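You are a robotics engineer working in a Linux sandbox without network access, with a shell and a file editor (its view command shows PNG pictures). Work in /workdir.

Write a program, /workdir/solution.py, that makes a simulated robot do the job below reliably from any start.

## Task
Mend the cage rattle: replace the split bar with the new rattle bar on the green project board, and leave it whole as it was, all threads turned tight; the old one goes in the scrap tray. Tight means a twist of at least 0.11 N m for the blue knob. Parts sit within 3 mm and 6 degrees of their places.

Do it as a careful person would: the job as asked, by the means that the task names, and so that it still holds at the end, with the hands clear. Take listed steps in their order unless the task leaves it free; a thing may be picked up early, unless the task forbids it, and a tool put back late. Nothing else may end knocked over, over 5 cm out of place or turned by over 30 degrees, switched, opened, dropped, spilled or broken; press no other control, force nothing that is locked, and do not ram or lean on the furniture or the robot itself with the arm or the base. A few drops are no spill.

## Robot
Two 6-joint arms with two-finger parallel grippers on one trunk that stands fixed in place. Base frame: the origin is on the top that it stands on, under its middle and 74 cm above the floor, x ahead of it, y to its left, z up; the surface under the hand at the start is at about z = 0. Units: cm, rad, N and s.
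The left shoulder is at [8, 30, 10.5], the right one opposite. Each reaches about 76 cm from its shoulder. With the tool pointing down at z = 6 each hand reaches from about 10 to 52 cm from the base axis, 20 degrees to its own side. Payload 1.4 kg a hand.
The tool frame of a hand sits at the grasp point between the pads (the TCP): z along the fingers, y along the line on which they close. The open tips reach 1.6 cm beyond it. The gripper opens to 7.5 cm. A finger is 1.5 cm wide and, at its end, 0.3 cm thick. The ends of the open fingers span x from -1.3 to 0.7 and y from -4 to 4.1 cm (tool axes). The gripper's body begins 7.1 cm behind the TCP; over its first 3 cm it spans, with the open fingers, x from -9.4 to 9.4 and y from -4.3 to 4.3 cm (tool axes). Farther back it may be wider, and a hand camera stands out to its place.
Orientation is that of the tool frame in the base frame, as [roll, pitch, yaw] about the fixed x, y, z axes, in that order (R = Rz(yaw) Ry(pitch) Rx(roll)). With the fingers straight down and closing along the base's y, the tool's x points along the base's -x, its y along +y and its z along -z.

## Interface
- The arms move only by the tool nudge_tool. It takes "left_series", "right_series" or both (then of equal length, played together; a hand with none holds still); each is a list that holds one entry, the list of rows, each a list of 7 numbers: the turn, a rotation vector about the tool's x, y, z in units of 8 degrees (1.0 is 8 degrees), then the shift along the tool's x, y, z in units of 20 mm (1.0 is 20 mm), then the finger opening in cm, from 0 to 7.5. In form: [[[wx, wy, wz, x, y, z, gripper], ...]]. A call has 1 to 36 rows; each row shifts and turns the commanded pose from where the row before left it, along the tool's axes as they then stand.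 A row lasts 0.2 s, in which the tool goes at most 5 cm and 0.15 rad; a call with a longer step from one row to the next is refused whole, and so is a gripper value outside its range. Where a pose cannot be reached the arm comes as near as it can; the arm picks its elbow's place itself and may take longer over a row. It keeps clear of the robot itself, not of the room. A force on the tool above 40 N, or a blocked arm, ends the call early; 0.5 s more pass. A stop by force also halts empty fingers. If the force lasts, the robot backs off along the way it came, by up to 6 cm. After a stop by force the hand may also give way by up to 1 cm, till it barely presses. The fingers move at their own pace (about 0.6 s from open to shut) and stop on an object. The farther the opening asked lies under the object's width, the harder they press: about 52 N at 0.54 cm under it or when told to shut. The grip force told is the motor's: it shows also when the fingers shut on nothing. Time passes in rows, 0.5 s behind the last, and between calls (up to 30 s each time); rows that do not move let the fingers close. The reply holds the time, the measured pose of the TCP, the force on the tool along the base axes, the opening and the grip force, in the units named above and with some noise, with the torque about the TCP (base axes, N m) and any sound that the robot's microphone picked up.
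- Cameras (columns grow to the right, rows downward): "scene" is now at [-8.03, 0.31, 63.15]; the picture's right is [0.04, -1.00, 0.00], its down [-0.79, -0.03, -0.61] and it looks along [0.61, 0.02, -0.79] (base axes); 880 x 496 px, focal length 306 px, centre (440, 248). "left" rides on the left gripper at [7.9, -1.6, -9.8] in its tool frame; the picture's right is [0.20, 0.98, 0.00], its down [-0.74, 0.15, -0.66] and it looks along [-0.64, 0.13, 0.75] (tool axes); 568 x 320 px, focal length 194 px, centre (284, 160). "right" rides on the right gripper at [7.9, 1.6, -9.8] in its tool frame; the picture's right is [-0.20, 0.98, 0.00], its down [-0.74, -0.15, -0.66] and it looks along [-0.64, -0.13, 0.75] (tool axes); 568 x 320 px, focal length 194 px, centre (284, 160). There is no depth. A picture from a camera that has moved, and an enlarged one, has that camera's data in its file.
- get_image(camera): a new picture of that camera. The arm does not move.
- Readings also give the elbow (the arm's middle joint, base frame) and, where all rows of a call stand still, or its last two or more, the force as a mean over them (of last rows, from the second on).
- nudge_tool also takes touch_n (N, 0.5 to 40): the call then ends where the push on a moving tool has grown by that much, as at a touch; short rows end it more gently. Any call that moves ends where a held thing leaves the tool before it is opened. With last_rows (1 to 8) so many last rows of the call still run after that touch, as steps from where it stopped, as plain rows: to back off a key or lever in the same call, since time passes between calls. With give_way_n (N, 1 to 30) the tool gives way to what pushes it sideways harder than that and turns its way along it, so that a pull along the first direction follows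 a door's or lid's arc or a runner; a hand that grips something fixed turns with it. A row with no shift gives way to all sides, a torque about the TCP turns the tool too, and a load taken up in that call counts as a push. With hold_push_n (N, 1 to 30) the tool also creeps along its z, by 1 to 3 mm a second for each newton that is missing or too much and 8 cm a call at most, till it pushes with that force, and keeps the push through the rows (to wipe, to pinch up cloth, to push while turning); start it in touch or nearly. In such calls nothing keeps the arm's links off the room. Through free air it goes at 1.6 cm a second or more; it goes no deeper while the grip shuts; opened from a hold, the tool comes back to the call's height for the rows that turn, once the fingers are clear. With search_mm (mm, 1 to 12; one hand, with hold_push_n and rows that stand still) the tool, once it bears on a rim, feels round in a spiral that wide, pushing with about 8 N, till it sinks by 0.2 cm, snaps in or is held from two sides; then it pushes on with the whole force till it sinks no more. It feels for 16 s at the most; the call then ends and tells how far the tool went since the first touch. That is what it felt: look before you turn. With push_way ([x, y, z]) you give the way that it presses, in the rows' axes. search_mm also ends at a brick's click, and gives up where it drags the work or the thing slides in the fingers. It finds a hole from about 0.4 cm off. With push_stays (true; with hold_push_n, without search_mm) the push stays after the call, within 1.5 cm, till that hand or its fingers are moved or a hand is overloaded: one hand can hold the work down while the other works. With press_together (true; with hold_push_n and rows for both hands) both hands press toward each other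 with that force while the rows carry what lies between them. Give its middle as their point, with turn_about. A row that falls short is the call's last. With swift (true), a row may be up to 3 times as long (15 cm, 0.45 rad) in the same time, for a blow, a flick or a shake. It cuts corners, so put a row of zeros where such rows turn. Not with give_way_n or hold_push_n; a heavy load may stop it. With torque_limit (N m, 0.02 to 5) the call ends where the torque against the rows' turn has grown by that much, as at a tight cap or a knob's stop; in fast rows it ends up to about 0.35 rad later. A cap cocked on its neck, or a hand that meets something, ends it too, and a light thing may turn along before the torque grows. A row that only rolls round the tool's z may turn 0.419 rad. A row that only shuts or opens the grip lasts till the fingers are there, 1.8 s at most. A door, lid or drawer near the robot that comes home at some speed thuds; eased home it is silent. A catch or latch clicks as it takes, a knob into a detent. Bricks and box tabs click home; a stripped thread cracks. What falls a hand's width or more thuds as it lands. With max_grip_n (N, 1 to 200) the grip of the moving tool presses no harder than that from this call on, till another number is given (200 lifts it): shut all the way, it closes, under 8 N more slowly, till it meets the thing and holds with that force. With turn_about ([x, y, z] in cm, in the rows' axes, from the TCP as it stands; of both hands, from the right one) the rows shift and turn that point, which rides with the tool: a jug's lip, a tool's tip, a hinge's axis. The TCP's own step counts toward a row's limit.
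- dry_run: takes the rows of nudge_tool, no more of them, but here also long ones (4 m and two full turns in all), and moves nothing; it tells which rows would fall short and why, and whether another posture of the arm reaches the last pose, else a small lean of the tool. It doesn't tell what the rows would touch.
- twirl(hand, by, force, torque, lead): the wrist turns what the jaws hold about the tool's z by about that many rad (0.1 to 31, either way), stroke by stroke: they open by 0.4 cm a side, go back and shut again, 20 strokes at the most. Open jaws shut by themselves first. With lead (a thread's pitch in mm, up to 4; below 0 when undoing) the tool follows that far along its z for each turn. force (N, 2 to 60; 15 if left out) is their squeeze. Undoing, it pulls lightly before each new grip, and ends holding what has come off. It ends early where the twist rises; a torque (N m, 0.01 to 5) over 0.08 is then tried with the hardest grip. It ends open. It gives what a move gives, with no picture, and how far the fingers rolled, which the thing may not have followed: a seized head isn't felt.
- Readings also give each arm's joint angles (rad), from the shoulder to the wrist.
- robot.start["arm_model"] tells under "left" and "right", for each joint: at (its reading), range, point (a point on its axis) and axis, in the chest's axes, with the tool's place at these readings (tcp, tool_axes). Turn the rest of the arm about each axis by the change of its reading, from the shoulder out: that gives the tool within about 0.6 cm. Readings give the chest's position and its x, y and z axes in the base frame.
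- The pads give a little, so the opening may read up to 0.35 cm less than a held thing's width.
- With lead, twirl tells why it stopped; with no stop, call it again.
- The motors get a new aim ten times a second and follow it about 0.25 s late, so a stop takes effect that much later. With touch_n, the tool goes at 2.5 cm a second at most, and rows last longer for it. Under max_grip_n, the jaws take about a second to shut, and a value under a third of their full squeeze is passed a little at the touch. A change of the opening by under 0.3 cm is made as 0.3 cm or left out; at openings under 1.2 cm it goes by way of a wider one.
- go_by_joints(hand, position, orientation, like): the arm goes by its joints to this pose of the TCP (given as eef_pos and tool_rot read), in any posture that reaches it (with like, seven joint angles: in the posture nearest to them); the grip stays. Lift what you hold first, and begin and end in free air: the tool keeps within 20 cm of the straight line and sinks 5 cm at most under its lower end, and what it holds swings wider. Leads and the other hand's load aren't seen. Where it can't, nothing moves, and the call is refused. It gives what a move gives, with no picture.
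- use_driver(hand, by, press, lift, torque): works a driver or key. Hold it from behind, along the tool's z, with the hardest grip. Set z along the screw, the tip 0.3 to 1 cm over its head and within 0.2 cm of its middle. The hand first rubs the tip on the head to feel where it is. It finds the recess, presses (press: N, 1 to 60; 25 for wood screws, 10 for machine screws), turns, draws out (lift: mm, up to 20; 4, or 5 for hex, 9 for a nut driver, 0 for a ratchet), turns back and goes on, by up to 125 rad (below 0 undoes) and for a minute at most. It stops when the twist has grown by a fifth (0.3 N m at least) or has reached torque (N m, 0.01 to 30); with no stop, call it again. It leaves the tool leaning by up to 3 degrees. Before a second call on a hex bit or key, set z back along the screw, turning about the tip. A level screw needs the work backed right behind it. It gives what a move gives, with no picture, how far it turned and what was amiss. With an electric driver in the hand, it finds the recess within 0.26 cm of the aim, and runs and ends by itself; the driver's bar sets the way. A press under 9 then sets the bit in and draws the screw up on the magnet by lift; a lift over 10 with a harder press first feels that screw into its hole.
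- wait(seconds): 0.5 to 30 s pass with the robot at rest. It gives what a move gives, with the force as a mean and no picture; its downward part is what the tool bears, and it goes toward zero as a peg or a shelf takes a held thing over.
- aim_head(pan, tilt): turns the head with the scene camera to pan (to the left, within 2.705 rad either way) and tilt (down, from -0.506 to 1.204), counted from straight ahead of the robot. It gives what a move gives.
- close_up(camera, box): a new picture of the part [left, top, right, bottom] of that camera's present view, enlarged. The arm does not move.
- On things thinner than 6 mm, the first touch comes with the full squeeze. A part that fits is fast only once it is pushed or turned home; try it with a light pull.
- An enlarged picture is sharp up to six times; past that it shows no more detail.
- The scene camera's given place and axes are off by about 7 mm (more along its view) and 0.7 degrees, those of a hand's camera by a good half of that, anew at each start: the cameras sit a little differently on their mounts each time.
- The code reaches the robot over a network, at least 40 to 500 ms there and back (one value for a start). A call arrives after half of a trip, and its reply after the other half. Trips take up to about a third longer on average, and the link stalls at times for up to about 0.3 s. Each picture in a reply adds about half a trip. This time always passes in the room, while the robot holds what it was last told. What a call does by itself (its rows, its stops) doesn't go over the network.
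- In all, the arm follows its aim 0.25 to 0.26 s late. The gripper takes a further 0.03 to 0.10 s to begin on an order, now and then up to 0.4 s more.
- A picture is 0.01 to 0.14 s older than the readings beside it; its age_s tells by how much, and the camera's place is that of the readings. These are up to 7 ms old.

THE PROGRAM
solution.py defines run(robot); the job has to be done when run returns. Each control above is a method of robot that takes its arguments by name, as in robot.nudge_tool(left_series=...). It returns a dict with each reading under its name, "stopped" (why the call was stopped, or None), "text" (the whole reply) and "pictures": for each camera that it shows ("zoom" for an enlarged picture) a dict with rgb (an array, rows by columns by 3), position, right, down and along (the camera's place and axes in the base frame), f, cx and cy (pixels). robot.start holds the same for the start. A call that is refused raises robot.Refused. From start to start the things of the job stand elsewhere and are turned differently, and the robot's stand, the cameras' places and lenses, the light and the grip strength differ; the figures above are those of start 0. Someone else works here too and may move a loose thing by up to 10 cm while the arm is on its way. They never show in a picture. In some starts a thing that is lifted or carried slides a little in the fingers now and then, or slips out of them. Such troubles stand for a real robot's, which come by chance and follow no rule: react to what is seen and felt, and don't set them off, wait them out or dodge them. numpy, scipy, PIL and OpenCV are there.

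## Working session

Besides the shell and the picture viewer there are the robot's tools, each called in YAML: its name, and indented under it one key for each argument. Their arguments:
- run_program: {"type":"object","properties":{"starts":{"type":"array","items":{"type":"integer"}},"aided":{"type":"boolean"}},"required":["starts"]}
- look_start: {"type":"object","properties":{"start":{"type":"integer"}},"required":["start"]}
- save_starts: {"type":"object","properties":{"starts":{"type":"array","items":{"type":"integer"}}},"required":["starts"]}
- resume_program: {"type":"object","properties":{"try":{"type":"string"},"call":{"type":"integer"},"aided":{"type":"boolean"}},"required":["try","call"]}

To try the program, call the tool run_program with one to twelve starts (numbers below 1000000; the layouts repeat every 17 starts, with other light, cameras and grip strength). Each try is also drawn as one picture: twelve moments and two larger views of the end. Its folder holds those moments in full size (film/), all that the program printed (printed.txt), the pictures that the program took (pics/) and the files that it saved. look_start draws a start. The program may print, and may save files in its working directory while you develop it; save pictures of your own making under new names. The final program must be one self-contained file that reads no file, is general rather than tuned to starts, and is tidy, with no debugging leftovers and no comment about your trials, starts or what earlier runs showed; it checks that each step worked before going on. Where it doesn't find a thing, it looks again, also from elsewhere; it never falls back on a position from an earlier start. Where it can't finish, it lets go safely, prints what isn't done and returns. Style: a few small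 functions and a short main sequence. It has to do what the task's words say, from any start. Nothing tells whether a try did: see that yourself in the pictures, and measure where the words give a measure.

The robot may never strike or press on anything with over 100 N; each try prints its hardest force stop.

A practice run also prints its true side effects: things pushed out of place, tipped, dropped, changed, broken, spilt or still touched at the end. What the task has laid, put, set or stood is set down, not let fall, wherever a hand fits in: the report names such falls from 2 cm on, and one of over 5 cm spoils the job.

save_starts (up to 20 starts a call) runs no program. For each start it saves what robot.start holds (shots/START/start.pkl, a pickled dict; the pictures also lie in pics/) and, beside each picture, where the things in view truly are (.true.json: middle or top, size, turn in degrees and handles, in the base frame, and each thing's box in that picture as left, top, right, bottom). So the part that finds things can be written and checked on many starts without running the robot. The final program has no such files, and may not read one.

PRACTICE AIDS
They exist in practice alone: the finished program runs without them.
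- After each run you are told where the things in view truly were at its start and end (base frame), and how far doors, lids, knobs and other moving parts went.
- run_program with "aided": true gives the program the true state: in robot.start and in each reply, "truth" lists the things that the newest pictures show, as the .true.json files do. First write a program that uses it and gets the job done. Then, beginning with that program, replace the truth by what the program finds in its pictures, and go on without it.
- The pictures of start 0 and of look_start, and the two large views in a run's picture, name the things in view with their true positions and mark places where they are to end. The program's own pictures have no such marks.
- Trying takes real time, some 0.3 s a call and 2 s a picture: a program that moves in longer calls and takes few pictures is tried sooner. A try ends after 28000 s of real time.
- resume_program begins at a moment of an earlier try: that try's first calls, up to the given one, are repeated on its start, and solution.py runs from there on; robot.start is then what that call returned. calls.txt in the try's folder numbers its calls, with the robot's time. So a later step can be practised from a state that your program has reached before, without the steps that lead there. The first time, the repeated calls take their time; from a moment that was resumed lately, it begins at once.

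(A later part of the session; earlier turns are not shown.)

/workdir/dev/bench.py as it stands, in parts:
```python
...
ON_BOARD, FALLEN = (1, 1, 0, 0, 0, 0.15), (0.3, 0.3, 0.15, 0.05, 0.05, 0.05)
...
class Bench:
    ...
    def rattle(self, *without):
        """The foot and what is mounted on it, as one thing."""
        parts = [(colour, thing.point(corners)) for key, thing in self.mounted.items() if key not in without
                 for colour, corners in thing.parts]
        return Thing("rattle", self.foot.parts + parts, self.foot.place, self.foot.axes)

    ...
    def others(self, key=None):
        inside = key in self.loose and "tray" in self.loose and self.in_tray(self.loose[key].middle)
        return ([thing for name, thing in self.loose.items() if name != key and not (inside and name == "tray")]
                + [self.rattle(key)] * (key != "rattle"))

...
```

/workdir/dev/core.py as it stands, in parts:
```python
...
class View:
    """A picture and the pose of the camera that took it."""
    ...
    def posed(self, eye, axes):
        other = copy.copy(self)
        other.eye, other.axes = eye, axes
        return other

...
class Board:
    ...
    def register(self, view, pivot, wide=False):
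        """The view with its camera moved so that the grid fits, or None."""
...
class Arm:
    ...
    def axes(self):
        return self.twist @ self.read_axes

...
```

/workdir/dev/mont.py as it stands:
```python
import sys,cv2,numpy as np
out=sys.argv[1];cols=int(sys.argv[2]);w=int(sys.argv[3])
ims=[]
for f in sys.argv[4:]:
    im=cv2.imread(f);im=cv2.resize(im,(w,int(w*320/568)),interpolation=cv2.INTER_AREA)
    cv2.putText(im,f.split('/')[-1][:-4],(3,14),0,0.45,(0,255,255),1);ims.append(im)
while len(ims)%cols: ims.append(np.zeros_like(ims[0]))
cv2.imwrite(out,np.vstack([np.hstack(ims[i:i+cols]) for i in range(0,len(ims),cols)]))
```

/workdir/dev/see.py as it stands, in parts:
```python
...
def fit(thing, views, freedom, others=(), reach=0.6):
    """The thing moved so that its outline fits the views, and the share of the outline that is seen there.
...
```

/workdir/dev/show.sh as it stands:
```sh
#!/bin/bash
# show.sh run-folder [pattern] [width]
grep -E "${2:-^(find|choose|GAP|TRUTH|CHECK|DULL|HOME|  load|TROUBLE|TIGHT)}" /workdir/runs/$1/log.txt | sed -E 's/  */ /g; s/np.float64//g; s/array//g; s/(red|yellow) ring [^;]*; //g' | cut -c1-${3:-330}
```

run_program:
  starts: [20,21,22,23,24,25,26,27]
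  aided: true

```text
start 20: the program ran to its end; ended at 946 s after 595 calls; force stops 0; side effects: none; picture: runs/047_start20/film.png
truly, at the start (base frame, cm): rattle bar middle [26.3, 3.6, 4.8], turned 90.0 degrees; rattle bar middle [26.3, 0.4, 4.8], turned 90.0 degrees; rattle bar middle [28.5, 15.0, 4.4], turned 90.0 degrees; rattle top middle [28.5, 2.0, 8.7], turned 90.0 degrees; blue knob middle [28.5, 2.0, 11.1], turned 90.0 degrees; rattle scrap top [28.5, -12.5, 1.2], turned 90.0 degrees; scrap tray middle [28.5, -12.5, 1.9], turned 90.0 degrees; rattle foot middle [28.5, 2.0, 5.7], turned 90.0 degrees; green project board middle [28.5, 2.0, 1.2], turned 90.0 degrees; pink t-shirt middle [13.9, 50.7, 3.2], its own corners (two of the hem, then the upper outer ends) [[24.1, 53.4, 0.2], [15.2, 54.9, 0.1], [6.6, 57.9, 0.3], [17.7, 41.4, 0.1]], the middle of its top edge [4.3, 47.3, 0.9], 23% lying open
truly, at the end (base frame, cm): red rattle ring middle [29.1, 1.6, 3.0], turned 87.0 degrees; rattle bar middle [27.0, 3.3, 4.8], turned 85.0 degrees; rattle bar middle [26.8, 0.2, 4.8], turned 86.0 degrees; rattle bar middle [29.7, -1.0, 4.8], turned 86.0 degrees; rattle top middle [29.1, 1.6, 8.7], turned 86.0 degrees; blue knob middle [29.1, 1.6, 11.1], turned 92.0 degrees; split bar middle [28.3, -13.1, 1.7], turned 128.0 degrees; rattle scrap top [28.7, -12.6, 1.2], turned 90.0 degrees; scrap tray middle [28.7, -12.6, 1.9], turned 90.0 degrees; pink t-shirt middle [13.9, 50.7, 3.2], its own corners (two of the hem, then the upper outer ends) [[24.1, 53.4, 0.2], [15.2, 54.9, 0.1], [6.6, 57.9, 0.3], [17.7, 41.4, 0.1]], the middle of its top edge [4.3, 47.3, 0.9], 23% lying open; rattle foot middle [29.1, 1.6, 5.7], turned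 87.0 degrees; green project board middle [28.7, 1.9, 1.2], turned 90.0 degrees
The rattle is mended, its knob is tight and the split bar lies in the scrap tray.

start 21: the program ran to its end; ended at 1030 s after 661 calls; force stops 0; side effects: none; picture: runs/047_start21/film.png
truly, at the start (base frame, cm): rattle bar middle [31.3, -1.4, 4.8], turned 90.0 degrees; rattle bar middle [31.3, -4.6, 4.8], turned 90.0 degrees; rattle bar middle [33.5, 10.0, 4.4], turned 90.0 degrees; rattle top middle [33.5, -3.0, 8.7], turned 90.0 degrees; blue knob middle [33.5, -3.0, 11.1], turned 90.0 degrees; rattle scrap top [33.5, -17.5, 1.2], turned 90.0 degrees; scrap tray middle [33.5, -17.5, 1.9], turned 90.0 degrees; pink t-shirt middle [18.9, 45.7, 3.2], its own corners (two of the hem, then the upper outer ends) [[29.1, 48.4, 0.2], [20.2, 49.9, 0.1], [11.6, 52.9, 0.3], [22.7, 36.4, 0.1]], the middle of its top edge [9.3, 42.3, 0.9], 23% lying open; rattle foot middle [33.5, -3.0, 5.7], turned 90.0 degrees; green project board middle [33.5, -3.0, 1.2], turned 90.0 degrees
truly, at the end (base frame, cm): red rattle ring middle [34.3, -3.2, 3.0], turned 88.0 degrees; rattle bar middle [35.3, -0.7, 4.8], turned 82.0 degrees; rattle bar middle [32.3, -1.5, 4.8], turned 88.0 degrees; rattle bar middle [32.1, -4.7, 4.8], turned 86.0 degrees; rattle bar middle [35.1, -5.8, 4.8], turned 88.0 degrees; rattle top middle [34.4, -3.2, 8.7], turned 88.0 degrees; blue knob middle [34.4, -3.2, 11.1], turned 131.0 degrees; split bar middle [33.4, -17.8, 1.7], turned 115.0 degrees; rattle scrap top [33.9, -17.5, 1.2], turned 90.0 degrees; scrap tray middle [33.9, -17.5, 1.9], turned 90.0 degrees; pink t-shirt middle [18.9, 45.7, 3.2], its own corners (two of the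 hem, then the upper outer ends) [[29.1, 48.4, 0.2], [20.2, 49.9, 0.1], [11.6, 52.9, 0.3], [22.7, 36.4, 0.1]], the middle of its top edge [9.3, 42.3, 0.9], 23% lying open; rattle foot middle [34.4, -3.2, 5.7], turned 88.0 degrees; green project board middle [33.9, -3.0, 1.2], turned 90.0 degrees
The rattle is mended, its knob is tight and the split bar lies in the scrap tray.

start 22: the program ran to its end; ended at 900 s after 605 calls; force stops 0; side effects: none; picture: runs/047_start22/film.png
truly, at the start (base frame, cm): red rattle ring middle [38.5, 2.0, 3.0], turned 90.0 degrees; rattle bar middle [39.3, 4.6, 4.8], turned 90.0 degrees; rattle bar middle [36.3, 3.6, 4.8], turned 90.0 degrees; rattle bar middle [36.3, 0.4, 4.8], turned 90.0 degrees; rattle bar middle [38.5, 15.0, 4.4], turned 90.0 degrees; rattle top middle [38.5, 2.0, 8.7], turned 90.0 degrees; blue knob middle [38.5, 2.0, 11.1], turned 90.0 degrees; rattle scrap top [38.5, -12.5, 1.2], turned 90.0 degrees; scrap tray middle [38.5, -12.5, 1.9], turned 90.0 degrees; pink t-shirt middle [23.9, 50.7, 3.2], its own corners (two of the hem, then the upper outer ends) [[34.1, 53.4, 0.2], [25.2, 54.9, 0.1], [16.6, 57.9, 0.3], [27.7, 41.4, 0.1]], the middle of its top edge [14.3, 47.3, 0.9], 23% lying open; rattle foot middle [38.5, 2.0, 5.7], turned 90.0 degrees; green project board middle [38.5, 2.0, 1.2], turned 90.0 degrees
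truly, at the end (base frame, cm): red rattle ring middle [39.2, 1.6, 3.0], turned 83.0 degrees; rattle bar middle [40.2, 4.1, 4.8], turned 80.0 degrees; rattle bar middle [37.1, 3.4, 4.8], turned 84.0 degrees; rattle bar middle [36.8, 0.3, 4.8], turned 83.0 degrees; rattle bar middle [39.7, -1.0, 4.8], turned 88.0 degrees; rattle top middle [39.1, 1.6, 8.7], turned 83.0 degrees; blue knob middle [39.1, 1.6, 11.1], turned 165.0 degrees; split bar middle [38.6, -12.9, 1.7], turned 118.0 degrees; rattle scrap top [38.6, -12.6, 1.2], turned 90.0 degrees; scrap tray middle [38.6, -12.6, 1.9], turned 90.0 degrees; pink t-shirt middle [23.9, 50.7, 3.2], its own corners (two of the hem, then the upper outer ends) [[34.1, 53.4, 0.2], [25.2, 54.9, 0.1], [16.6, 57.9, 0.3], [27.7, 41.4, 0.1]], the middle of its top edge [14.3, 47.3, 0.9], 23% lying open; rattle foot middle [39.1, 1.6, 5.7], turned 85.0 degrees; green project board middle [38.6, 1.9, 1.2], turned 90.0 degrees
The rattle is mended, its knob is tight and the split bar lies in the scrap tray.

start 23: the program ran to its end; ended at 969 s after 660 calls; force stops 0; side effects: none; picture: runs/047_start23/film.png
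truly, at the start (base frame, cm): rattle bar middle [31.3, -1.4, 4.8], turned 90.0 degrees; rattle bar middle [31.3, -4.6, 4.8], turned 90.0 degrees; rattle bar middle [33.5, 10.0, 4.4], turned 90.0 degrees; rattle top middle [33.5, -3.0, 8.7], turned 90.0 degrees; blue knob middle [33.5, -3.0, 11.1], turned 90.0 degrees; rattle scrap top [33.5, -17.5, 1.2], turned 90.0 degrees; scrap tray middle [33.5, -17.5, 1.9], turned 90.0 degrees; pink t-shirt middle [18.9, 45.7, 3.2], its own corners (two of the hem, then the upper outer ends) [[29.1, 48.4, 0.2], [20.2, 49.9, 0.1], [11.6, 52.9, 0.3], [22.7, 36.4, 0.1]], the middle of its top edge [9.3, 42.3, 0.9], 23% lying open; rattle foot middle [33.5, -3.0, 5.7], turned 90.0 degrees; green project board middle [33.5, -3.0, 1.2], turned 90.0 degrees
truly, at the end (base frame, cm): red rattle ring middle [34.9, -3.1, 3.0], turned 89.0 degrees; rattle bar middle [35.8, -0.6, 4.8], turned 92.0 degrees; rattle bar middle [32.7, -1.5, 4.8], turned 86.0 degrees; rattle bar middle [32.7, -4.7, 4.8], turned 88.0 degrees; rattle bar middle [35.7, -5.7, 4.8], turned 88.0 degrees; rattle top middle [34.9, -3.2, 8.7], turned 89.0 degrees; blue knob middle [34.9, -3.1, 11.1], turned 170.0 degrees; split bar middle [33.9, -17.4, 1.7], turned 114.0 degrees; rattle scrap top [34.1, -17.5, 1.2], turned 90.0 degrees; scrap tray middle [34.1, -17.5, 1.9], turned 90.0 degrees; pink t-shirt middle [18.9, 45.7, 3.2], its own corners (two of the hem, then the upper outer ends) [[29.1, 48.4, 0.2], [20.2, 49.9, 0.1], [11.6, 52.9, 0.3], [22.7, 36.4, 0.1]], the middle of its top edge [9.3, 42.3, 0.9], 23% lying open; rattle foot middle [34.9, -3.1, 5.7], turned 89.0 degrees; green project board middle [34.1, -2.9, 1.2], turned 90.0 degrees
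The rattle is mended, its knob is tight and the split bar lies in the scrap tray.

start 24: the program ran to its end; ended at 553 s after 403 calls; force stops 0; side effects: none; picture: runs/047_start24/film.png
truly, at the start (base frame, cm): red rattle ring middle [38.5, 2.0, 3.0], turned 90.0 degrees; rattle bar middle [39.3, 4.6, 4.8], turned 90.0 degrees; rattle bar middle [36.3, 3.6, 4.8], turned 90.0 degrees; rattle bar middle [36.3, 0.4, 4.8], turned 90.0 degrees; rattle bar middle [38.5, 15.0, 4.4], turned 90.0 degrees; rattle top middle [38.5, 2.0, 8.7], turned 90.0 degrees; blue knob middle [38.5, 2.0, 11.1], turned 90.0 degrees; split bar middle [41.2, 2.0, 4.8], turned 90.0 degrees; rattle scrap top [38.5, -12.5, 1.2], turned 90.0 degrees; scrap tray middle [38.5, -12.5, 1.9], turned 90.0 degrees; pink t-shirt middle [23.9, 50.7, 3.2], its own corners (two of the hem, then the upper outer ends) [[34.1, 53.4, 0.2], [25.2, 54.9, 0.1], [16.6, 57.9, 0.3], [27.7, 41.4, 0.1]], the middle of its top edge [14.3, 47.3, 0.9], 23% lying open; rattle foot middle [38.5, 2.0, 5.7], turned 90.0 degrees; green project board middle [38.5, 2.0, 1.2], turned 90.0 degrees
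truly, at the end (base frame, cm): red rattle ring middle [38.7, 1.9, 3.0], turned 98.0 degrees; yellow rattle ring middle [38.7, 1.9, 4.5], turned 96.0 degrees; rattle bar middle [39.3, 4.6, 4.8], turned 98.0 degrees; rattle bar middle [36.3, 3.3, 4.8], turned 96.0 degrees; rattle bar middle [36.6, 0.1, 4.8], turned 99.0 degrees; rattle bar middle [39.7, -0.6, 4.8], turned 95.0 degrees; rattle bar middle [38.7, 15.2, 4.4], turned 90.0 degrees; rattle top middle [30.9, 10.5, 2.1], turned 123.0 degrees; blue knob middle [28.8, 20.1, 1.9], turned 28.0 degrees; split bar middle [41.3, 2.2, 4.8], turned 92.0 degrees; rattle scrap top [38.7, -12.3, 1.2], turned 90.0 degrees; pink t-shirt middle [23.9, 50.7, 3.2], its own corners (two of the hem, then the upper outer ends) [[34.1, 53.4, 0.2], [25.2, 54.9, 0.1], [16.6, 57.9, 0.3], [27.7, 41.4, 0.1]], the middle of its top edge [14.3, 47.3, 0.9], 23% lying open; scrap tray middle [38.7, -12.3, 1.9], turned 90.0 degrees; rattle foot middle [38.6, 1.9, 5.7], turned 95.0 degrees; green project board middle [38.7, 2.2, 1.2], turned 90.0 degrees
While trying to lay the split bar in the scrap tray: the split bar cannot be told from the others.
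While trying to lay the split bar in the scrap tray: the split bar cannot be told from the others.
While trying to lay the split bar in the scrap tray: the split bar cannot be told from the others.
While trying to lay the split bar in the scrap tray: the split bar cannot be told from the others.
While trying to lay the split bar in the scrap tray: the split bar cannot be told from the others.
While trying to lay the split bar in the scrap tray: the split bar cannot be told from the others.
While trying to lay the split bar in the scrap tray: the split bar cannot be told from the others.
While trying to lay the split bar in the scrap tray: the split bar cannot be told from the others.
Not done: lay the split bar in the scrap tray; stand the new bar in the free socket; put the top back; screw the knob on tight; take the hands clear and see that the rattle stands whole.

start 25: the program ran to its end; ended at 1360 s after 714 calls; force stops 0; side effects: none; picture: runs/047_start25/film.png
truly, at the start (base frame, cm): red rattle ring middle [33.5, -3.0, 3.0], turned 90.0 degrees; rattle bar middle [31.3, -1.4, 4.8], turned 90.0 degrees; rattle bar middle [31.3, -4.6, 4.8], turned 90.0 degrees; rattle bar middle [33.5, 10.0, 4.4], turned 90.0 degrees; rattle top middle [33.5, -3.0, 8.7], turned 90.0 degrees; blue knob middle [33.5, -3.0, 11.1], turned 90.0 degrees; rattle scrap top [33.5, -17.5, 1.2], turned 90.0 degrees; scrap tray middle [33.5, -17.5, 1.9], turned 90.0 degrees; pink t-shirt middle [18.9, 45.7, 3.2], its own corners (two of the hem, then the upper outer ends) [[29.1, 48.4, 0.2], [20.2, 49.9, 0.1], [11.6, 52.9, 0.3], [22.7, 36.4, 0.1]], the middle of its top edge [9.3, 42.3, 0.9], 23% lying open; rattle foot middle [33.5, -3.0, 5.7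], turned 90.0 degrees; green project board middle [33.5, -3.0, 1.2], turned 90.0 degrees
truly, at the end (base frame, cm): red rattle ring middle [34.2, -3.1, 3.0], turned 90.0 degrees; rattle bar middle [35.1, -0.5, 4.8], turned 89.0 degrees; rattle bar middle [32.1, -1.5, 4.8], turned 87.0 degrees; rattle bar middle [32.1, -4.6, 4.8], turned 91.0 degrees; rattle bar middle [35.0, -5.7, 4.8], turned 91.0 degrees; rattle top middle [34.2, -3.1, 8.7], turned 90.0 degrees; blue knob middle [34.2, -3.1, 11.1], turned 128.0 degrees; split bar middle [34.0, -17.5, 1.7], turned 111.0 degrees; rattle scrap top [33.9, -17.4, 1.2], turned 90.0 degrees; scrap tray middle [33.9, -17.4, 1.9], turned 90.0 degrees; pink t-shirt middle [18.9, 45.7, 3.2], its own corners (two of the hem, then the upper outer ends) [[29.1, 48.4, 0.2], [20.2, 49.9, 0.1], [11.6, 52.9, 0.3], [22.7, 36.4, 0.1]], the middle of its top edge [9.3, 42.3, 0.9], 23% lying open; rattle foot middle [34.2, -3.1, 5.7], turned 89.0 degrees; green project board middle [33.9, -2.9, 1.2], turned 90.0 degrees
While trying to take the knob off: the left arm was stopped on its way (stopped in row 14 (left hand): the held thing left the tool; the commanded pose is now the measured one).
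The rattle is mended, its knob is tight and the split bar lies in the scrap tray.

start 26: the program ran to its end; ended at 464 s after 319 calls; force stops 0; side effects: rattle top is still touched; picture: runs/047_start26/film.png
truly, at the start (base frame, cm): rattle bar middle [36.3, 3.6, 4.8], turned 90.0 degrees; rattle bar middle [36.3, 0.4, 4.8], turned 90.0 degrees; rattle bar middle [38.5, 15.0, 4.4], turned 90.0 degrees; rattle top middle [38.5, 2.0, 8.7], turned 90.0 degrees; blue knob middle [38.5, 2.0, 11.1], turned 90.0 degrees; rattle scrap top [38.5, -12.5, 1.2], turned 90.0 degrees; scrap tray middle [38.5, -12.5, 1.9], turned 90.0 degrees; pink t-shirt middle [23.9, 50.7, 3.2], its own corners (two of the hem, then the upper outer ends) [[34.1, 53.4, 0.2], [25.2, 54.9, 0.1], [16.6, 57.9, 0.3], [27.7, 41.4, 0.1]], the middle of its top edge [14.3, 47.3, 0.9], 23% lying open; rattle foot middle [38.5, 2.0, 5.7], turned 90.0 degrees; green project board middle [38.5, 2.0, 1.2], turned 90.0 degrees
truly, at the end (base frame, cm): red rattle ring middle [38.9, 4.4, 3.0], turned 95.0 degrees; yellow rattle ring middle [38.9, 4.4, 4.5], turned 95.0 degrees; rattle bar middle [39.6, 7.2, 4.8], turned 94.0 degrees; rattle bar middle [36.7, 5.9, 4.8], turned 95.0 degrees; rattle bar middle [36.9, 2.7, 4.8], turned 96.0 degrees; rattle bar middle [40.0, 2.1, 4.8], turned 95.0 degrees; rattle bar middle [38.5, 15.0, 4.4], turned 90.0 degrees; rattle top middle [34.5, 33.5, 12.9], turned 169.0 degrees; blue knob middle [28.9, 20.8, 1.9], turned 28.0 degrees; rattle scrap top [38.5, -12.5, 1.2], turned 90.0 degrees; pink t-shirt middle [23.9, 50.7, 3.2], its own corners (two of the hem, then the upper outer ends) [[34.1, 53.4, 0.2], [25.2, 54.9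, 0.1], [16.6, 57.9, 0.3], [27.7, 41.4, 0.1]], the middle of its top edge [14.3, 47.3, 0.9], 23% lying open; scrap tray middle [38.5, -12.5, 1.9], turned 90.0 degrees; rattle foot middle [39.0, 4.5, 5.7], turned 96.0 degrees; green project board middle [38.5, 2.0, 1.2], turned 90.0 degrees
While trying to take the knob off: the right hand finds no hold on the foot.
While trying to take the knob off: the right hand finds no hold on the foot.
While trying to take the knob off: the right hand has lost its hold on the foot.
While trying to take the top off: the left hand has no clear way to the rattle.
While trying to take the top off: the left hand has no clear way to the rattle.
While trying to take the top off: the left hand has no clear way to the rattle.
While trying to take the top off: the left hand has no clear way to the rattle.
While trying to take the top off: the left hand has no clear way to the rattle.
While letting go: the left hand has no clear way to the rattle.
Not done: take the top off; lay the split bar in the scrap tray; stand the new bar in the free socket; put the top back; screw the knob on tight; take the hands clear and see that the rattle stands whole.

start 27: the program ran to its end; ended at 1127 s after 687 calls; force stops 0; side effects: none; picture: runs/047_start27/film.png
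truly, at the start (base frame, cm): rattle bar middle [31.3, -1.4, 4.8], turned 90.0 degrees; rattle bar middle [31.3, -4.6, 4.8], turned 90.0 degrees; rattle bar middle [33.5, 10.0, 4.4], turned 90.0 degrees; rattle top middle [33.5, -3.0, 8.7], turned 90.0 degrees; blue knob middle [33.5, -3.0, 11.1], turned 90.0 degrees; rattle scrap top [33.5, -17.5, 1.2], turned 90.0 degrees; scrap tray middle [33.5, -17.5, 1.9], turned 90.0 degrees; pink t-shirt middle [18.9, 45.7, 3.2], its own corners (two of the hem, then the upper outer ends) [[29.1, 48.4, 0.2], [20.2, 49.9, 0.1], [11.6, 52.9, 0.3], [22.7, 36.4, 0.1]], the middle of its top edge [9.3, 42.3, 0.9], 23% lying open; rattle foot middle [33.5, -3.0, 5.7], turned 90.0 degrees; green project board middle [33.5, -3.0, 1.2], turned 90.0 degrees
truly, at the end (base frame, cm): red rattle ring middle [34.0, -2.4, 3.0], turned 90.0 degrees; rattle bar middle [34.9, 0.2, 4.8], turned 93.0 degrees; rattle bar middle [31.9, -0.8, 4.8], turned 93.0 degrees; rattle bar middle [31.9, -4.0, 4.8], turned 95.0 degrees; rattle bar middle [34.9, -4.9, 4.8], turned 92.0 degrees; rattle top middle [34.0, -2.4, 8.7], turned 90.0 degrees; blue knob middle [34.0, -2.4, 11.1], turned 144.0 degrees; split bar middle [33.1, -17.7, 1.7], turned 112.0 degrees; rattle scrap top [33.6, -17.5, 1.2], turned 90.0 degrees; scrap tray middle [33.6, -17.5, 1.9], turned 90.0 degrees; pink t-shirt middle [18.9, 45.7, 3.2], its own corners (two of the hem, then the upper outer ends) [[29.1, 48.4, 0.2], [20.2, 49.9, 0.1], [11.6, 52.9, 0.3], [22.7, 36.4, 0.1]], the middle of its top edge [9.3, 42.3, 0.9], 23% lying open; rattle foot middle [34.0, -2.4, 5.7], turned 90.0 degrees; green project board middle [33.6, -3.0, 1.2], turned 90.0 degrees
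While trying to screw the knob on tight: the left arm was stopped on its way (stopped in row 11 (left hand): the held thing left the tool; the commanded pose is now the measured one).
The rattle is mended, its knob is tight and the split bar lies in the scrap tray.
```

```bash
cd /workdir && grep -h DULL runs/047_start2*/log.txt | head -30; grep -n -E "CHECK" runs/047_start24/log.txt | head -5; ls runs/047_start24/pics | sed -n '1,400p' | grep png | awk -F_ '$1>=235 && $1<=275' | tr '\n' ' '
```

```text
DULL [9.63 2.04 1.72 0.   0.  ] [308. 116. 184. 196.  60.]
DULL [15.19  0.03  1.43  0.49  0.62] [308.  40.  56. 176. 172.]
DULL [13.56  0.01  0.32  0.83  0.  ] [308.  36. 168. 184.  76.]
DULL [14.64  0.    3.83  4.6   0.15] [308.  36. 168. 180. 168.]
DULL [14.71  0.08  3.25  3.57  0.11] [616.  76. 336. 364. 336.]
DULL [14.42  0.    4.36 12.66  0.14] [308.  24.  52. 176. 172.]
DULL [14.56  0.    4.04 13.05  0.09] [616.  52. 220. 360. 344.]
DULL [13.44  5.65  3.75 10.36  0.06] [676.  96. 528. 532. 524.]
DULL [14.27  5.42  3.33  9.97  0.06] [936. 228. 708. 696. 584.]
DULL [14.12  0.    2.51 13.6   0.01] [308.  28. 168. 184. 172.]
DULL [14.17  0.    2.71 13.29  0.02] [616.  52. 340. 368. 344.]
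DULL [13.02  8.58  3.27 10.6   0.02] [676.  96. 648. 540. 528.]
DULL [13.71  6.75  3.05 10.38  0.01] [936. 228. 828. 700. 592.]
DULL [15.4   0.    2.43 13.43  0.02] [308.  28. 168. 184. 172.]
DULL [14.77  0.    2.63 13.34  0.01] [616.  52. 340. 368. 344.]
DULL [14.    6.15  3.01 10.43  0.01] [672.  96. 648. 544. 524.]
DULL [14.56  5.63  2.83 10.3   0.01] [932. 220. 828. 704. 588.]
DULL [15.2   0.    2.38 13.64  0.12] [308.  28. 168. 184. 172.]
DULL [14.85  0.    2.43 13.12  0.07] [616.  56. 336. 368. 344.]
DULL [13.76  4.03  2.8  10.49  0.05] [680. 100. 644. 540. 524.]
DULL [14.55  4.79  2.65 10.19  0.04] [940. 232. 824. 700. 588.]
DULL [14.23  0.    2.38 13.06  0.  ] [308.  24. 168. 184. 172.]
DULL [14.73  0.    2.77 12.64  0.05] [616.  48. 340. 368. 344.]
DULL [13.58  6.48  3.23 10.38  0.05] [676.  92. 648. 540. 524.]
DULL [14.26  6.3   3.06 10.2   0.04] [936. 220. 828. 700. 588.]
DULL [15.36  0.06  2.46 13.68  0.21] [308.  24. 168. 184. 172.]
DULL [14.5   0.06  2.56 13.66  0.1 ] [616.  48. 336. 368. 344.]
DULL [13.46  3.44  2.29 10.72  0.07] [784.  92. 644. 540. 524.]
DULL [13.86  4.82  2.26 10.41  0.06] [1044.  224.  824.  704.  584.]
DULL [14.71  0.02  2.46 13.1   0.01] [308.  28. 164. 184. 172.]
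13:CHECKPOINT survey 17
339:CHECKPOINT take_knob_off 214
391:CHECKPOINT take_top_off 241
421:CHECKPOINT trouble0 256
456:CHECKPOINT trouble1 276
238_scene.png 241_left.png 242_scene.png 244_left.png 246_left.png 249_left.png 262_left.png 266_scene.png 269_left.png 270_scene.png 274_right.png 275_zoom.png 
```

```bash
cd /workdir && dev/show.sh 047_start26 "^(find|choose|HOLD|TROUBLE|CHECK|TRUTH trouble)" 260 | head -50
```

```text
find rattle 1 [37.34 1.97 0.8 ] yaw 36.8 [0. 0. 1.] 0.74
find tray 1 [ 37.3 -12.49 0.8 ] yaw -0.2 [0. 0. 1.] 0.72
find new bar 1 [37.28 14.94 0.8 ] yaw -0.1 [0. 0. 1.] 1.0
CHECKPOINT survey 17
choose right None (0.46, 0.73, (0.19)) [(([38.3 , -5.66, 7.62]), 2, (0.85)), (([38.23, -3.4 , 5.64]), 2, (0.85)), (([38.18, -1.6 , 4.06]), 2, (0.85))]
HOLD 3.2563247966252877 [-1.6 -0.7 24.2]
TROUBLE take_knob_off the right hand finds no hold on the foot
TRUTH trouble bar [38.04 5.27 4.7 ] y95 t0; bar [35.04 4.07 4.7 ] y95 t0; bar [35.34 0.87 4.7 ] y95 t0; bar [38.44 0.17 4.7 ] y95 t0; bar [37.34 14.97 4.3 ] y90 t0; top [37.44 2.67 8.6 ] y95 t0; blue knob [37.44 2.67 11. ] y95 t0; split bar [40.04 2.87 4.7 ] y
CHECKPOINT trouble0 30
find rattle 0 [37.4 2.65 0.8 ] yaw 43.0 [0. 0. 1.] 0.74
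find tray 0 [ 37.3 -12.48 0.8 ] yaw -0.2 [0. 0. 1.] 0.72
find new bar 0 [37.28 14.94 0.8 ] yaw -0.3 [0. 0. 1.] 1.0
choose right None (0.46, 0.33, (0.2)) [(([32.96, -3.62, 7.62]), -210, (0.85)), (([34.08, -1.66, 5.64]), -210, (0.85)), (([34.98, -0.1 , 4.06]), -210, (0.85))]
HOLD 3.541664646109225 [-3.1 -1.5 24.4]
TROUBLE take_knob_off the right hand finds no hold on the foot
TRUTH trouble bar [38.54 5.87 4.7 ] y89 t0; bar [35.54 4.97 4.7 ] y89 t0; bar [35.54 1.77 4.7 ] y89 t0; bar [38.44 0.77 4.7 ] y89 t0; bar [37.34 14.97 4.3 ] y90 t0; top [37.64 3.27 8.6 ] y89 t0; blue knob [37.64 3.27 11. ] y89 t0; split bar [40.34 3.27 4.7 ] y
CHECKPOINT trouble1 48
find rattle 0 [37.71 3.34 0.8 ] yaw 37.1 [0. 0. 1.] 0.74
find tray 0 [ 37.3 -12.48 0.8 ] yaw -0.2 [0. 0. 1.] 0.72
find new bar 0 [37.29 14.94 0.8 ] yaw -0.4 [0. 0. 1.] 1.0
choose right None (0.46, 0.68, (0.2)) [(([38.7 , -4.27, 7.62]), 2, (0.85)), (([38.62, -2.02, 5.64]), 2, (0.85)), (([38.56, -0.22, 4.06]), 2, (0.85))]
HOLD 3.163659960142022 [-0.4 0.3 21.9]
choose left knob (0.6, 0.25, -0.84) [(([37.78, 4.37, 11.96]), -99, (0.3)), (([37.63, 4.36, 11.96]), -69, (0.3)), (([37.51, 4.27, 11.96]), -39, (0.3)), (([37.45, 4.14, 11.96]), -9, (0.3)), (([37.47, 3.99, 11.96]), 21, (0.3))]
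TROUBLE take_knob_off the right hand has lost its hold on the foot
TRUTH trouble bar [38.54 6.67 4.7 ] y91 t0; bar [35.64 5.67 4.7 ] y91 t0; bar [35.74 2.47 4.7 ] y93 t0; bar [38.74 1.57 4.7 ] y92 t0; bar [37.34 14.97 4.3 ] y90 t0; top [37.84 4.07 8.6 ] y92 t0; blue knob [37.84 4.07 11.5 ] y74 t0; split bar [40.54 4.17 4.7 ] 
CHECKPOINT trouble2 201
find rattle 0 [37.82 4.12 0.8 ] yaw 35.3 [0. 0. 1.] 0.73
find tray 0 [ 37.31 -12.49 0.8 ] yaw -0.2 [0. 0. 1.] 0.71
find new bar 0 [37.29 14.93 0.8 ] yaw -0.5 [0. 0. 1.] 1.0
choose right None (0.46, 0.74, (0.19)) [(([38.58, -3.52, 7.62]), 0, (0.85)), (([38.57, -1.27, 5.64]), 0, (0.85)), (([38.57, 0.54, 4.06]), 0, (0.85))]
HOLD 3.1122114313902802 [ 3.3 2.5 22.6]
choose left knob (0.6, 0.19, -0.77) [(([37.96, 5. , 11.93]), -99, (0.4)), (([37.77, 4.97, 11.93]), -69, (0.4)), (([37.61, 4.86, 11.93]), -38, (0.4)), (([37.54, 4.68, 11.93]), -8, (0.4)), (([37.56, 4.49, 11.93]), 22, (0.4))]
choose left None (4.73, 0.68, (1.11)) [(([27.04, 20.07, 4.11]), -25, (0.37)), (([27.04, 20.07, 2.61]), -25, (0.37)), (([27.04, 20.07, 6.61]), -25, (0.37))]
CHECKPOINT take_knob_off 268
choose left top (0.54, 0.24, (0.03)) [(([37.69, 4.81, 14.05]), -56, (0.3)), (([37.69, 4.81, 10.55]), -56, (0.3))]
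TROUBLE take_top_off the left hand has no clear way to the rattle
TRUTH trouble bar [38.44 7.07 4.7 ] y94 t0; bar [35.54 5.87 4.7 ] y95 t0; bar [35.74 2.67 4.7 ] y96 t0; bar [38.84 2.07 4.7 ] y95 t0; bar [37.34 14.97 4.3 ] y90 t0; top [37.94 4.57 12.8 ] y96 t0; blue knob [27.74 20.77 1.8 ] y28 t0; split bar [40.54 4.67 4.7 ]
CHECKPOINT trouble3 287
find rattle 0 [37.82 4.52 0.8 ] yaw 5.2 [0. 0. 1.] 0.99
find tray 0 [ 37.32 -12.48 0.8 ] yaw -0.3 [0. 0. 1.] 0.72
find new bar 0 [37.28 14.94 0.8 ] yaw -0.6 [0. 0. 1.] 1.0
find knob 0 [27.76 20.81 0.8 ] yaw 84.1 [0. 0. 1.] 1.0
TROUBLE take_top_off the left hand has no clear way to the rattle
TRUTH trouble bar [38.44 7.17 4.8 ] y94 t0; bar [35.54 5.87 4.8 ] y95 t0; bar [35.74 2.67 4.8 ] y96 t0; bar [38.84 2.07 4.8 ] y95 t0; bar [37.34 14.97 4.4 ] y90 t0; top [33.34 33.47 13. ] y169 t11; blue knob [27.74 20.77 1.9 ] y28 t0; split bar [40.44 4.77 4.8
CHECKPOINT trouble4 296
find rattle 0 [37.82 4.52 0.8 ] yaw 5.2 [0. 0. 1.] 0.99
find tray 0 [ 37.31 -12.48 0.8 ] yaw -0.2 [0. 0. 1.] 0.71
find new bar 0 [37.28 14.94 0.8 ] yaw -0.8 [0. 0. 1.] 1.0
find knob 0 [27.76 20.81 0.8 ] yaw 84.1 [0. 0. 1.] 1.0
TROUBLE take_top_off the left hand has no clear way to the rattle
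```

```bash
cd /workdir && grep -n -A32 "def find(self" dev/bench_v5.py; grep -n -A22 "^def search" dev/see_v5.py; grep -h "^find rattle 1" runs/047*/log.txt runs/042*/log.txt
```

```text
176:    def find(self, key, model=None):
177-        """Looks for a thing with the scene camera: where it was, then all over, then with the hands aside."""
178-        last = self.thing(key) if model is None else model
179-        others = [other for other in self.others(key) if other.name != "tray"]
180-        for attempt in range(model is not None, 3):
181-            if attempt == 2:
182-                for arm in (self.left, self.right):
183-                    self.rest(arm)
184-            fits = [fit(guess, [self.scene(guess.corners.mean(0), 17)], ON_BOARD, others)
185-                    for guess in (self.guesses(key, last, others) if attempt else [last])]
186-            for thing, share in fits: LOG('find', key, attempt, thing.place, 'yaw %.1f' % np.degrees(thing.yaw), thing.axes[:, 2], round(share, 2))
187-            thing, share = max(fits, key=lambda pair: pair[1])
188-            if share > 0.55:
189-                self.note(key, thing)
190-                return thing
191-        raise Trouble(f"the {key} is not to be seen")
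192-
193-    def look(self, *arms):
194-        """What these hands' cameras see, tied to the board's grid; enlarged where the rattle is far from a watching hand."""
195-        views = []
196-        for arm in arms:
197-            view, middle = arm.locate(self.board), self.foot.place + 5 * UP
198-            if view is not None and arm is not arms[0] and view.scale(middle) < 11:
199-                view = arm.close_up(view, middle, 13 * view.scale(middle))
200-            views += [view] * (view is not None)
201-        return views
202-
203-    def refresh(self, key, views, freedom=ON_BOARD, least=0.35):
204-        """Fits a thing to the views near where it was; False if they do not show it there."""
205-        loads = [arm.load for arm in (self.left, self.right) if arm.grip is not None]
206-        before = self.thing(key)
207-        thing, share = fit(before, views, freedom, self.others(key) + loads) if views else (None, 0.0)
208-        if views: LOG('  refresh', key, thing.place, 'd', thing.place - before.place, 'yaw %.1f tilt %.1f share %.2f' % (np.degrees(bearing(thing.axes[:, 0])), np.degrees(thing.tilt), share))
139:def search(thing, view, places, yaws=(0.0,), others=()):
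140-    """The thing at the one of these places and turns where the view, the others left out, shows its outline best."""
141-    best, gap = (-np.inf, thing), 0.22 * view.scale(places.mean(0))
142-    taken = np.zeros(view.rgb.shape[:2], np.float32)
143-    for other in others:
144-        for _, corners in other.parts:
145-            cv2.fillConvexPoly(taken, cv2.convexHull(np.int32(view.pixels(other.point(corners)))), np.nan)
146-    for yaw in yaws:
147-        model = thing.posed(places.mean(0), turn(yaw * UP) @ thing.axes)
148-        scores = []
149-        for colour, points, normals in model.outline(view, spacing=0.6):
150-            pixels = view.pixels(points - model.place + places[:, None])
151-            inner, outer = (sample(tone(view, colour) + taken, pixels + side * gap * normals) for side in (-1, 1))
152-            scores.append(np.clip(np.nan_to_num(inner - outer), -0.6, 0.6))
153-        score = np.hstack(scores).mean(1)
154-        if score.max() > best[0]:
155-            best = score.max(), model.posed(places[np.argmax(score)])
156-    return best[1]
157-
158-
159-def patch(centre, half, step=0.25):
160-    """Places on a level grid round centre."""
161-    xs, ys = (np.arange(-h, h + 0.01, step) for h in np.broadcast_to(half, 2))
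find rattle 1 [27.87  1.42  0.8 ] yaw -0.3 [0. 0. 1.] 0.99
find rattle 1 [34.36 -2.43  0.8 ] yaw 0.0 [0. 0. 1.] 0.97
find rattle 1 [37.44  1.5   0.8 ] yaw 0.2 [0. 0. 1.] 0.97
find rattle 1 [33.9  -2.73  0.8 ] yaw 0.0 [0. 0. 1.] 0.96
find rattle 1 [37.72  1.91  0.8 ] yaw -0.1 [0. 0. 1.] 0.96
find rattle 1 [35.99 -4.45  0.8 ] yaw -0.0 [0. 0. 1.] 0.93
find rattle 1 [37.34  1.97  0.8 ] yaw 36.8 [0. 0. 1.] 0.74
find rattle 1 [35.1  -3.88  0.8 ] yaw 33.3 [0. 0. 1.] 0.74
find rattle 1 [33.68 -3.4   0.8 ] yaw -0.1 [0. 0. 1.] 0.97
find rattle 1 [37.03  2.24  0.8 ] yaw 0.1 [0. 0. 1.] 0.96
find rattle 1 [28.13  2.22  0.8 ] yaw -0.1 [0. 0. 1.] 0.96
find rattle 1 [32.87 -3.69  0.8 ] yaw 0.1 [0. 0. 1.] 0.95
find rattle 1 [39.28  2.1   0.8 ] yaw 0.1 [0. 0. 1.] 0.97
find rattle 1 [33.07 -2.46  0.8 ] yaw -0.0 [0. 0. 1.] 0.96
find rattle 1 [38.36  2.    0.8 ] yaw 0.0 [0. 0. 1.] 0.96
find rattle 1 [33.24 -4.19  0.8 ] yaw 0.9 [0. 0. 1.] 0.97
```

```bash
cd /workdir && sed -n 392,425p runs/047_start24/log.txt | grep -v "^[lr] t" | cut -c1-220; ls runs/047_start24/pics | grep png | tail -60 | tr '\n' ' '
```

```text
travel left [29.54 10.47  7.67] [32.99 32.   15.  ] 7.7
choose right None (8.36, 0.35, np.float64(0.39)) [(array([ 39.39, -13.23,  13.  ]), -263, np.float64(0.7))]
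travel right [33.1  -5.92  9.15] [ 39.39 -13.23  13.  ] 9.1
  register [-0.32  0.27 -1.26] [-0.06  1.28 -0.92] 846 0.87
  refresh rattle [37.65  1.66  0.8 ] d [-0.03 -0.01  0.  ] yaw 4.6 tilt 0.0 share 0.75
DULL [14.42  0.    4.36 12.66  0.14] [308.  24.  52. 176. 172.]
choose right None (8.36, 0.3, np.float64(1.05)) [(array([ 39.37, -13.24,  13.  ]), -263, np.float64(0.7))]
travel right [ 39.02 -13.21  11.61] [ 39.37 -13.24  13.  ] 11.6
  register [-0.01  0.02 -0.05] [0.06 0.13 0.03] 873 0.86
  refresh rattle [37.66  1.66  0.8 ] d [0.01 0.   0.  ] yaw 4.5 tilt 0.0 share 0.80
DULL [14.56  0.    4.04 13.05  0.09] [616.  52. 220. 360. 344.]
choose right None (8.36, 0.85, np.float64(0.33)) [(array([ 30.66, -11.61,  13.  ]), 62, np.float64(0.7))]
travel right [ 39.09 -13.29  12.8 ] [ 30.66 -11.61  13.  ] 12.8
  register [-0.07 -0.19 -0.06] [-1.19  0.44  0.76] 766 0.85
  refresh rattle [37.67  1.68  0.8 ] d [0.01 0.02 0.  ] yaw 4.8 tilt 0.0 share 0.99
DULL [13.44  5.65  3.75 10.36  0.06] [676.  96. 528. 532. 524.]
choose right None (8.36, 0.12, np.float64(0.57)) [(array([ 41.59, -12.8 ,  13.  ]), -255, np.float64(0.7))]
travel right [ 30.36 -11.96  13.08] [ 41.59 -12.8   13.  ] 13.0
  register [0.12 0.24 0.13] [ 1.24 -0.7  -0.97] 832 0.93
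  refresh rattle [37.68  1.67  0.8 ] d [ 0.01 -0.01  0.  ] yaw 4.6 tilt 0.0 share 0.77
DULL [14.27  5.42  3.33  9.97  0.06] [936. 228. 708. 696. 584.]
TROUBLE scrap_split_bar the split bar cannot be told from the others
TRUTH trouble red ring [37.73  1.6   3.  ] y98 t0; yellow ring [37.73  1.6   4.5 ] y96 t0; bar [38.33  4.3   4.8 ] y98 t0; bar [35.33  3.    4.8 ] y96 t0; bar [35.63 -0.2   4.8 ] y99 t0; bar [38.73 -0.9   4.8 ] y95 t0; b
CHECKPOINT trouble0 256
travel right [ 41.88 -12.63  13.21] [ 32.99 -32.    15.  ] 13.2
  register [-0.21 -0.19  0.  ] [-0.04  0.05 -0.05] 3112 0.94
find rattle 0 [37.63  1.65  0.8 ] yaw 4.9 [0. 0. 1.] 0.97
355_right.png 356_zoom.png 358_right.png 359_zoom.png 361_right.png 362_zoom.png 364_right.png 365_zoom.png 366_scene.png 368_zoom.png 369_zoom.png 370_zoom.png 371_zoom.png 372_zoom.png 373_zoom.png 375_right.png 376_zoom.png 378_right.png 379_zoom.png 381_right.png 382_zoom.png 384_right.png 385_zoom.png 386_scene.png 388_zoom.png 389_zoom.png 390_zoom.png 391_zoom.png 392_zoom.png 393_zoom.png 395_right.png 396_zoom.png 398_right.png 399_zoom.png 401_right.png 402_zoom.png 404_right.png 405_zoom.png 406_scene.png 408_zoom.png 409_zoom.png 410_zoom.png 411_zoom.png 412_zoom.png 413_zoom.png 415_right.png 416_zoom.png 418_right.png 419_zoom.png 421_right.png 422_zoom.png 424_right.png 425_zoom.png 426_scene.png 428_zoom.png 429_zoom.png 430_zoom.png 431_zoom.png 432_zoom.png 433_zoom.png 
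```

```bash
cd /workdir && python3 dev/mont.py /tmp/m.png 2 800 runs/047_start24/pics/{356,359,362,365}_zoom.png && python3 -c "
from PIL import Image; print(Image.open('/tmp/m.png').size)"
```

```text
(1600, 900)
```

View /tmp/m.png

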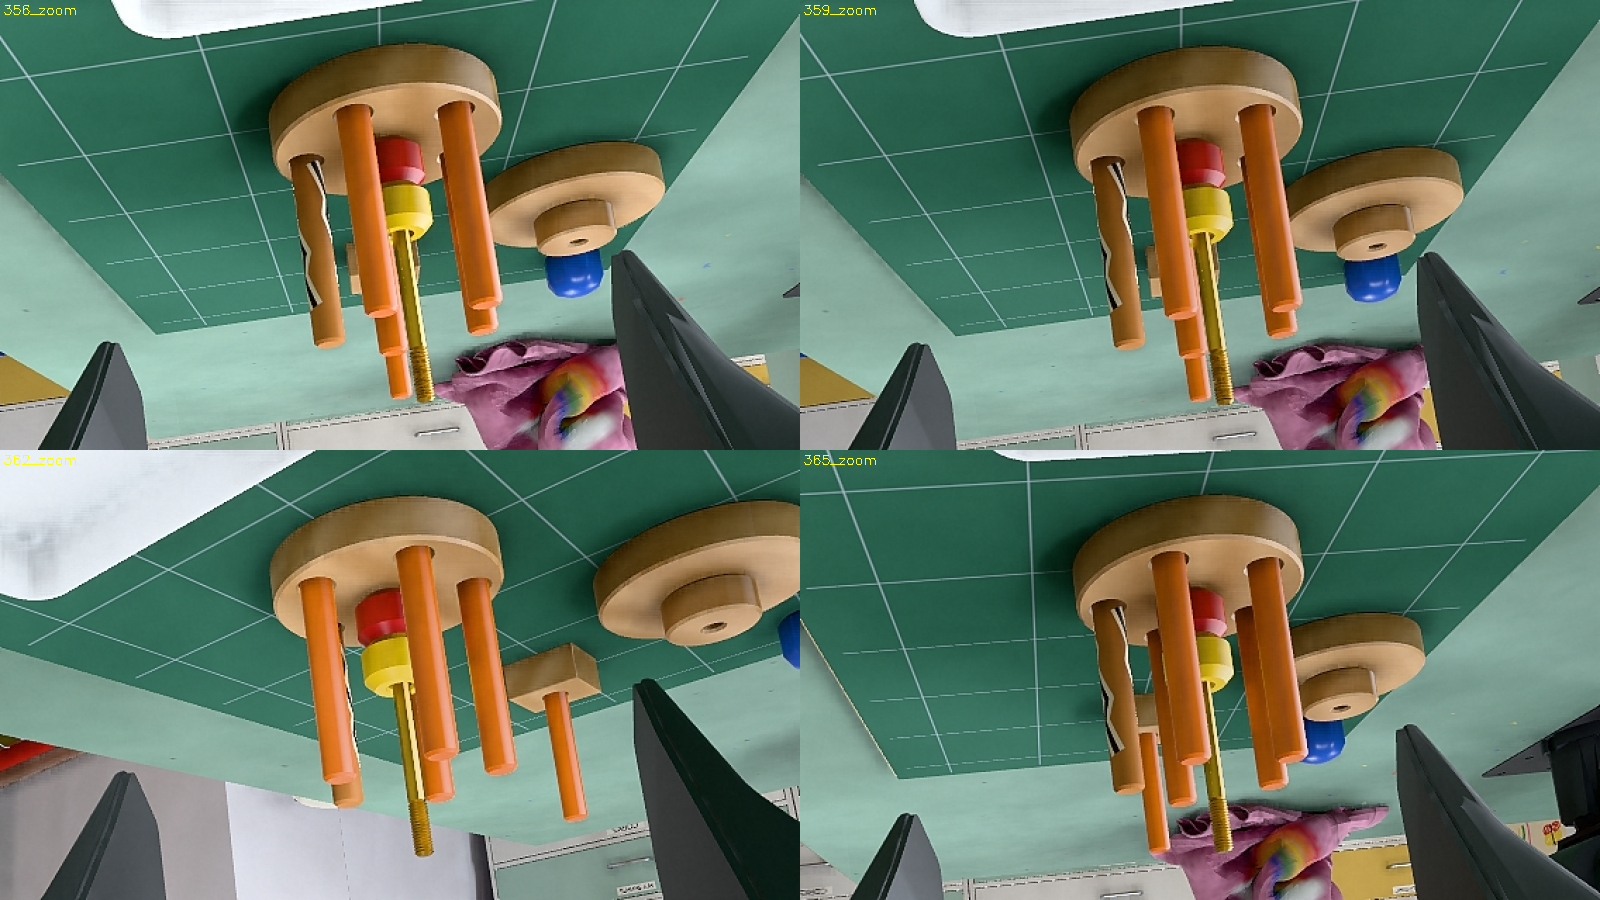

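```bash
cd /workdir && ls runs/*/ck_take_top_off.pkl | wc -l; ls runs/047_start24 ; sed -n 240,248p runs/047_start24/calls.txt | cut -c1-150; cat runs/047_start24/pics/356_zoom.json | cut -c1-600; cat dev/off.py
```

```text
25
calls.txt
ck_survey.pkl
ck_take_knob_off.pkl
ck_take_top_off.pkl
ck_trouble0.pkl
ck_trouble1.pkl
ck_trouble2.pkl
ck_trouble3.pkl
ck_trouble4.pkl
ck_trouble5.pkl
ck_trouble6.pkl
ck_trouble7.pkl
film
film.png
log.txt
pics
printed.txt
solution.py
240 376.7 s get_image
241 377.0 s get_image
242 380.8 s nudge_tool
243 384.6 s nudge_tool
244 391.4 s nudge_tool
245 391.5 s get_image
246 391.7 s close_up
247 393.5 s nudge_tool
248 393.5 s get_image
{"position": [40.08, -25.7, 15.57], "right": [-0.9849, 0.0707, 0.1583], "down": [0.1687, 0.1799, 0.9691], "along": [0.04, 0.9811, -0.1891], "f": 653.5, "cx": 238.6, "cy": 302.8, "age_s": 0.028}
import pickle,sys
sys.path.insert(0,'/workdir/dev')
exec(open('/workdir/dev/core.py').read())
exec(open('/workdir/dev/see.py').read())
def LOG(*a): pass
np.set_printoptions(precision=2,suppress=True,linewidth=200)
class Fake:
    def __init__(s,n=0): s.start=pickle.load(open(f'/workdir/shots/{n}/start.pkl','rb'))
def sideways(yaw,sg,pitch=0.):
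    z=heading(yaw)*np.cos(pitch)-UP*np.sin(pitch);y=sg*(UP*np.cos(pitch)+heading(yaw)*np.sin(pitch))
    return np.c_[np.cross(y,z),y,z]
def mk(d):
    v=View.__new__(View);v.__dict__.update(d);v.tones={};return v
def cast(view,cyls):
    h,w=view.rgb.shape[:2]
    d=view.rays(np.dstack(np.meshgrid(np.arange(w)+.5,np.arange(h)+.5)));o=view.eye
    best=np.full((h,w),1e9);lab=np.zeros((h,w),int)
    for (x,y,r,z0,z1,l) in cyls:
        oc=o[:2]-[x,y];a=(d[...,:2]**2).sum(-1);b=d[...,:2]@oc;disc=b*b-a*(oc@oc-r*r)
        s=np.sqrt(np.maximum(disc,0));t0=(-b-s)/a;t1=(-b+s)/a
        ta=(z0-o[2])/d[...,2];tb=(z1-o[2])/d[...,2]
        lo=np.maximum(t0,np.minimum(ta,tb));hi=np.minimum(t1,np.maximum(ta,tb))
        hit=(disc>0)&(lo<hi)&(lo>0)&(lo<best);best[hit]=lo[hit];lab[hit]=l
    return lab

def draw(v,things,centre,size=420,span=16.):
    s=size/(span*v.scale(centre));m=v.pixels(centre)
    M=np.array([[s,0,size/2-s*(m[0]-0.5)],[0,s,size/2-s*(m[1]-0.5)]])
    im=cv2.warpAffine(v.rgb,M,(size,size),flags=cv2.INTER_CUBIC)
    for t in things:
        for col,pts,nr in t.outline(v,[o for o in things if o is not t]):
            for p in (v.pixels(pts)-m)*s+size/2: cv2.circle(im,(int(round(p[0])),int(round(p[1]))),1,(255,0,255),-1)
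    return im
def sheet(ims,cols,out='/tmp/a.png'):
    while len(ims)%cols: ims.append(np.zeros_like(ims[0]))
    cv2.imwrite(out,np.vstack([np.hstack(ims[i:i+cols]) for i in range(0,len(ims),cols)])[...,::-1])
```

```bash
cd /workdir && cat > dev/crack_data.py <<'EOF'
import pickle,sys,glob,json,io,re,os
for f in ('core','see','bench'): exec(open(f'/workdir/dev/{f}.py').read())
def LOG(*a): pass
def load(path):
    class U(pickle.Unpickler):
        def persistent_load(s,k): return None if k=='robot' else (np.zeros(k[1],np.uint8) if k[0]=='img' else k[1]) if isinstance(k,tuple) else globals()[k[4:]]
    return U(open(path,'rb')).load()
def pic(path):
    d=json.load(open(path[:-4]+'.json')); d['rgb']=cv2.imread(path)[...,::-1].copy(); return View(d)
if __name__=='__main__':
    out=[]
    for ck in sorted(glob.glob('/workdir/runs/*/ck_take_top_off.pkl')):
        run=os.path.dirname(ck)
        try: n,b=load(ck)
        except Exception as e: print(run,'x',e); continue
        files=sorted(glob.glob(run+'/pics/*.png'),key=lambda p:int(os.path.basename(p).split('_')[0]))
        nums=[int(os.path.basename(p).split('_')[0]) for p in files]
        k=0; N=min(open(run+'/log.txt').read().count('DULL'),4)
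        for i,p in enumerate(files[:-1]):
            if k<N and p.endswith('right.png') and files[i+1].endswith('zoom.png') and nums[i+1]==nums[i]+1 and nums[i]>n+10:
                w,z=pic(p),pic(files[i+1])
                if abs(w.axes[2,2])>0.5: continue
                t=b.board.register(w,w.eye+10*w.axes[:,2],wide=True)
                if t is None: print(run,p,'noreg'); continue
                z=z.posed(t.eye,t.axes)
                r,share=fit(b.rattle(),[z],ON_BOARD,b.others('rattle'))
                print(run[-12:],n,nums[i],round(share,2),round(np.degrees(r.yaw)))
                out.append((run[-11:],(z.rgb,z.f,z.middle,z.eye,z.axes),r.place,r.axes,[(o.name,o.parts,o.place,o.axes) for o in b.others('rattle')])); k+=1
    pickle.dump(out,open('/tmp/crack.pkl','wb'))
EOF
python3 dev/crack_data.py
```

```text
s/032_start2 198 234 0.92 150
s/032_start4 199 235 0.9 5
s/040_start1 198 238 0.9 -1
/040_start10 221 260 0.93 -1
/040_start12 199 239 0.94 -71
/040_start13 191 229 0.93 0
/040_start14 228 267 0.92 -1
/040_start15 193 231 0.9 -73
/040_start15 193 235 0.9 -73
/040_start15 193 240 0.99 -72
s/040_start2 205 244 0.93 146
s/041_start0 244 278 0.92 8
s/041_start1 249 286 0.91 1
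/041_start14 230 265 0.9 3
s/042_start1 247 284 0.9 2
s/042_start2 239 272 0.93 5
s/042_start3 249 284 0.89 1
s/042_start3 249 287 0.87 1
s/042_start4 238 272 0.9 3
s/042_start6 234 268 0.9 0
s/042_start8 233 268 0.9 2
/047_start20 228 262 0.91 1
/047_start21 243 277 0.9 1
/047_start22 235 268 0.89 0
/047_start23 236 270 0.88 2
/047_start23 236 273 0.9 2
/047_start24 241 274 0.75 5
/047_start24 241 277 0.8 4
/047_start24 241 280 0.99 5
/047_start24 241 284 0.77 5
/047_start25 287 323 0.89 0
/047_start25 287 326 0.92 0
/047_start27 231 265 0.92 3
```

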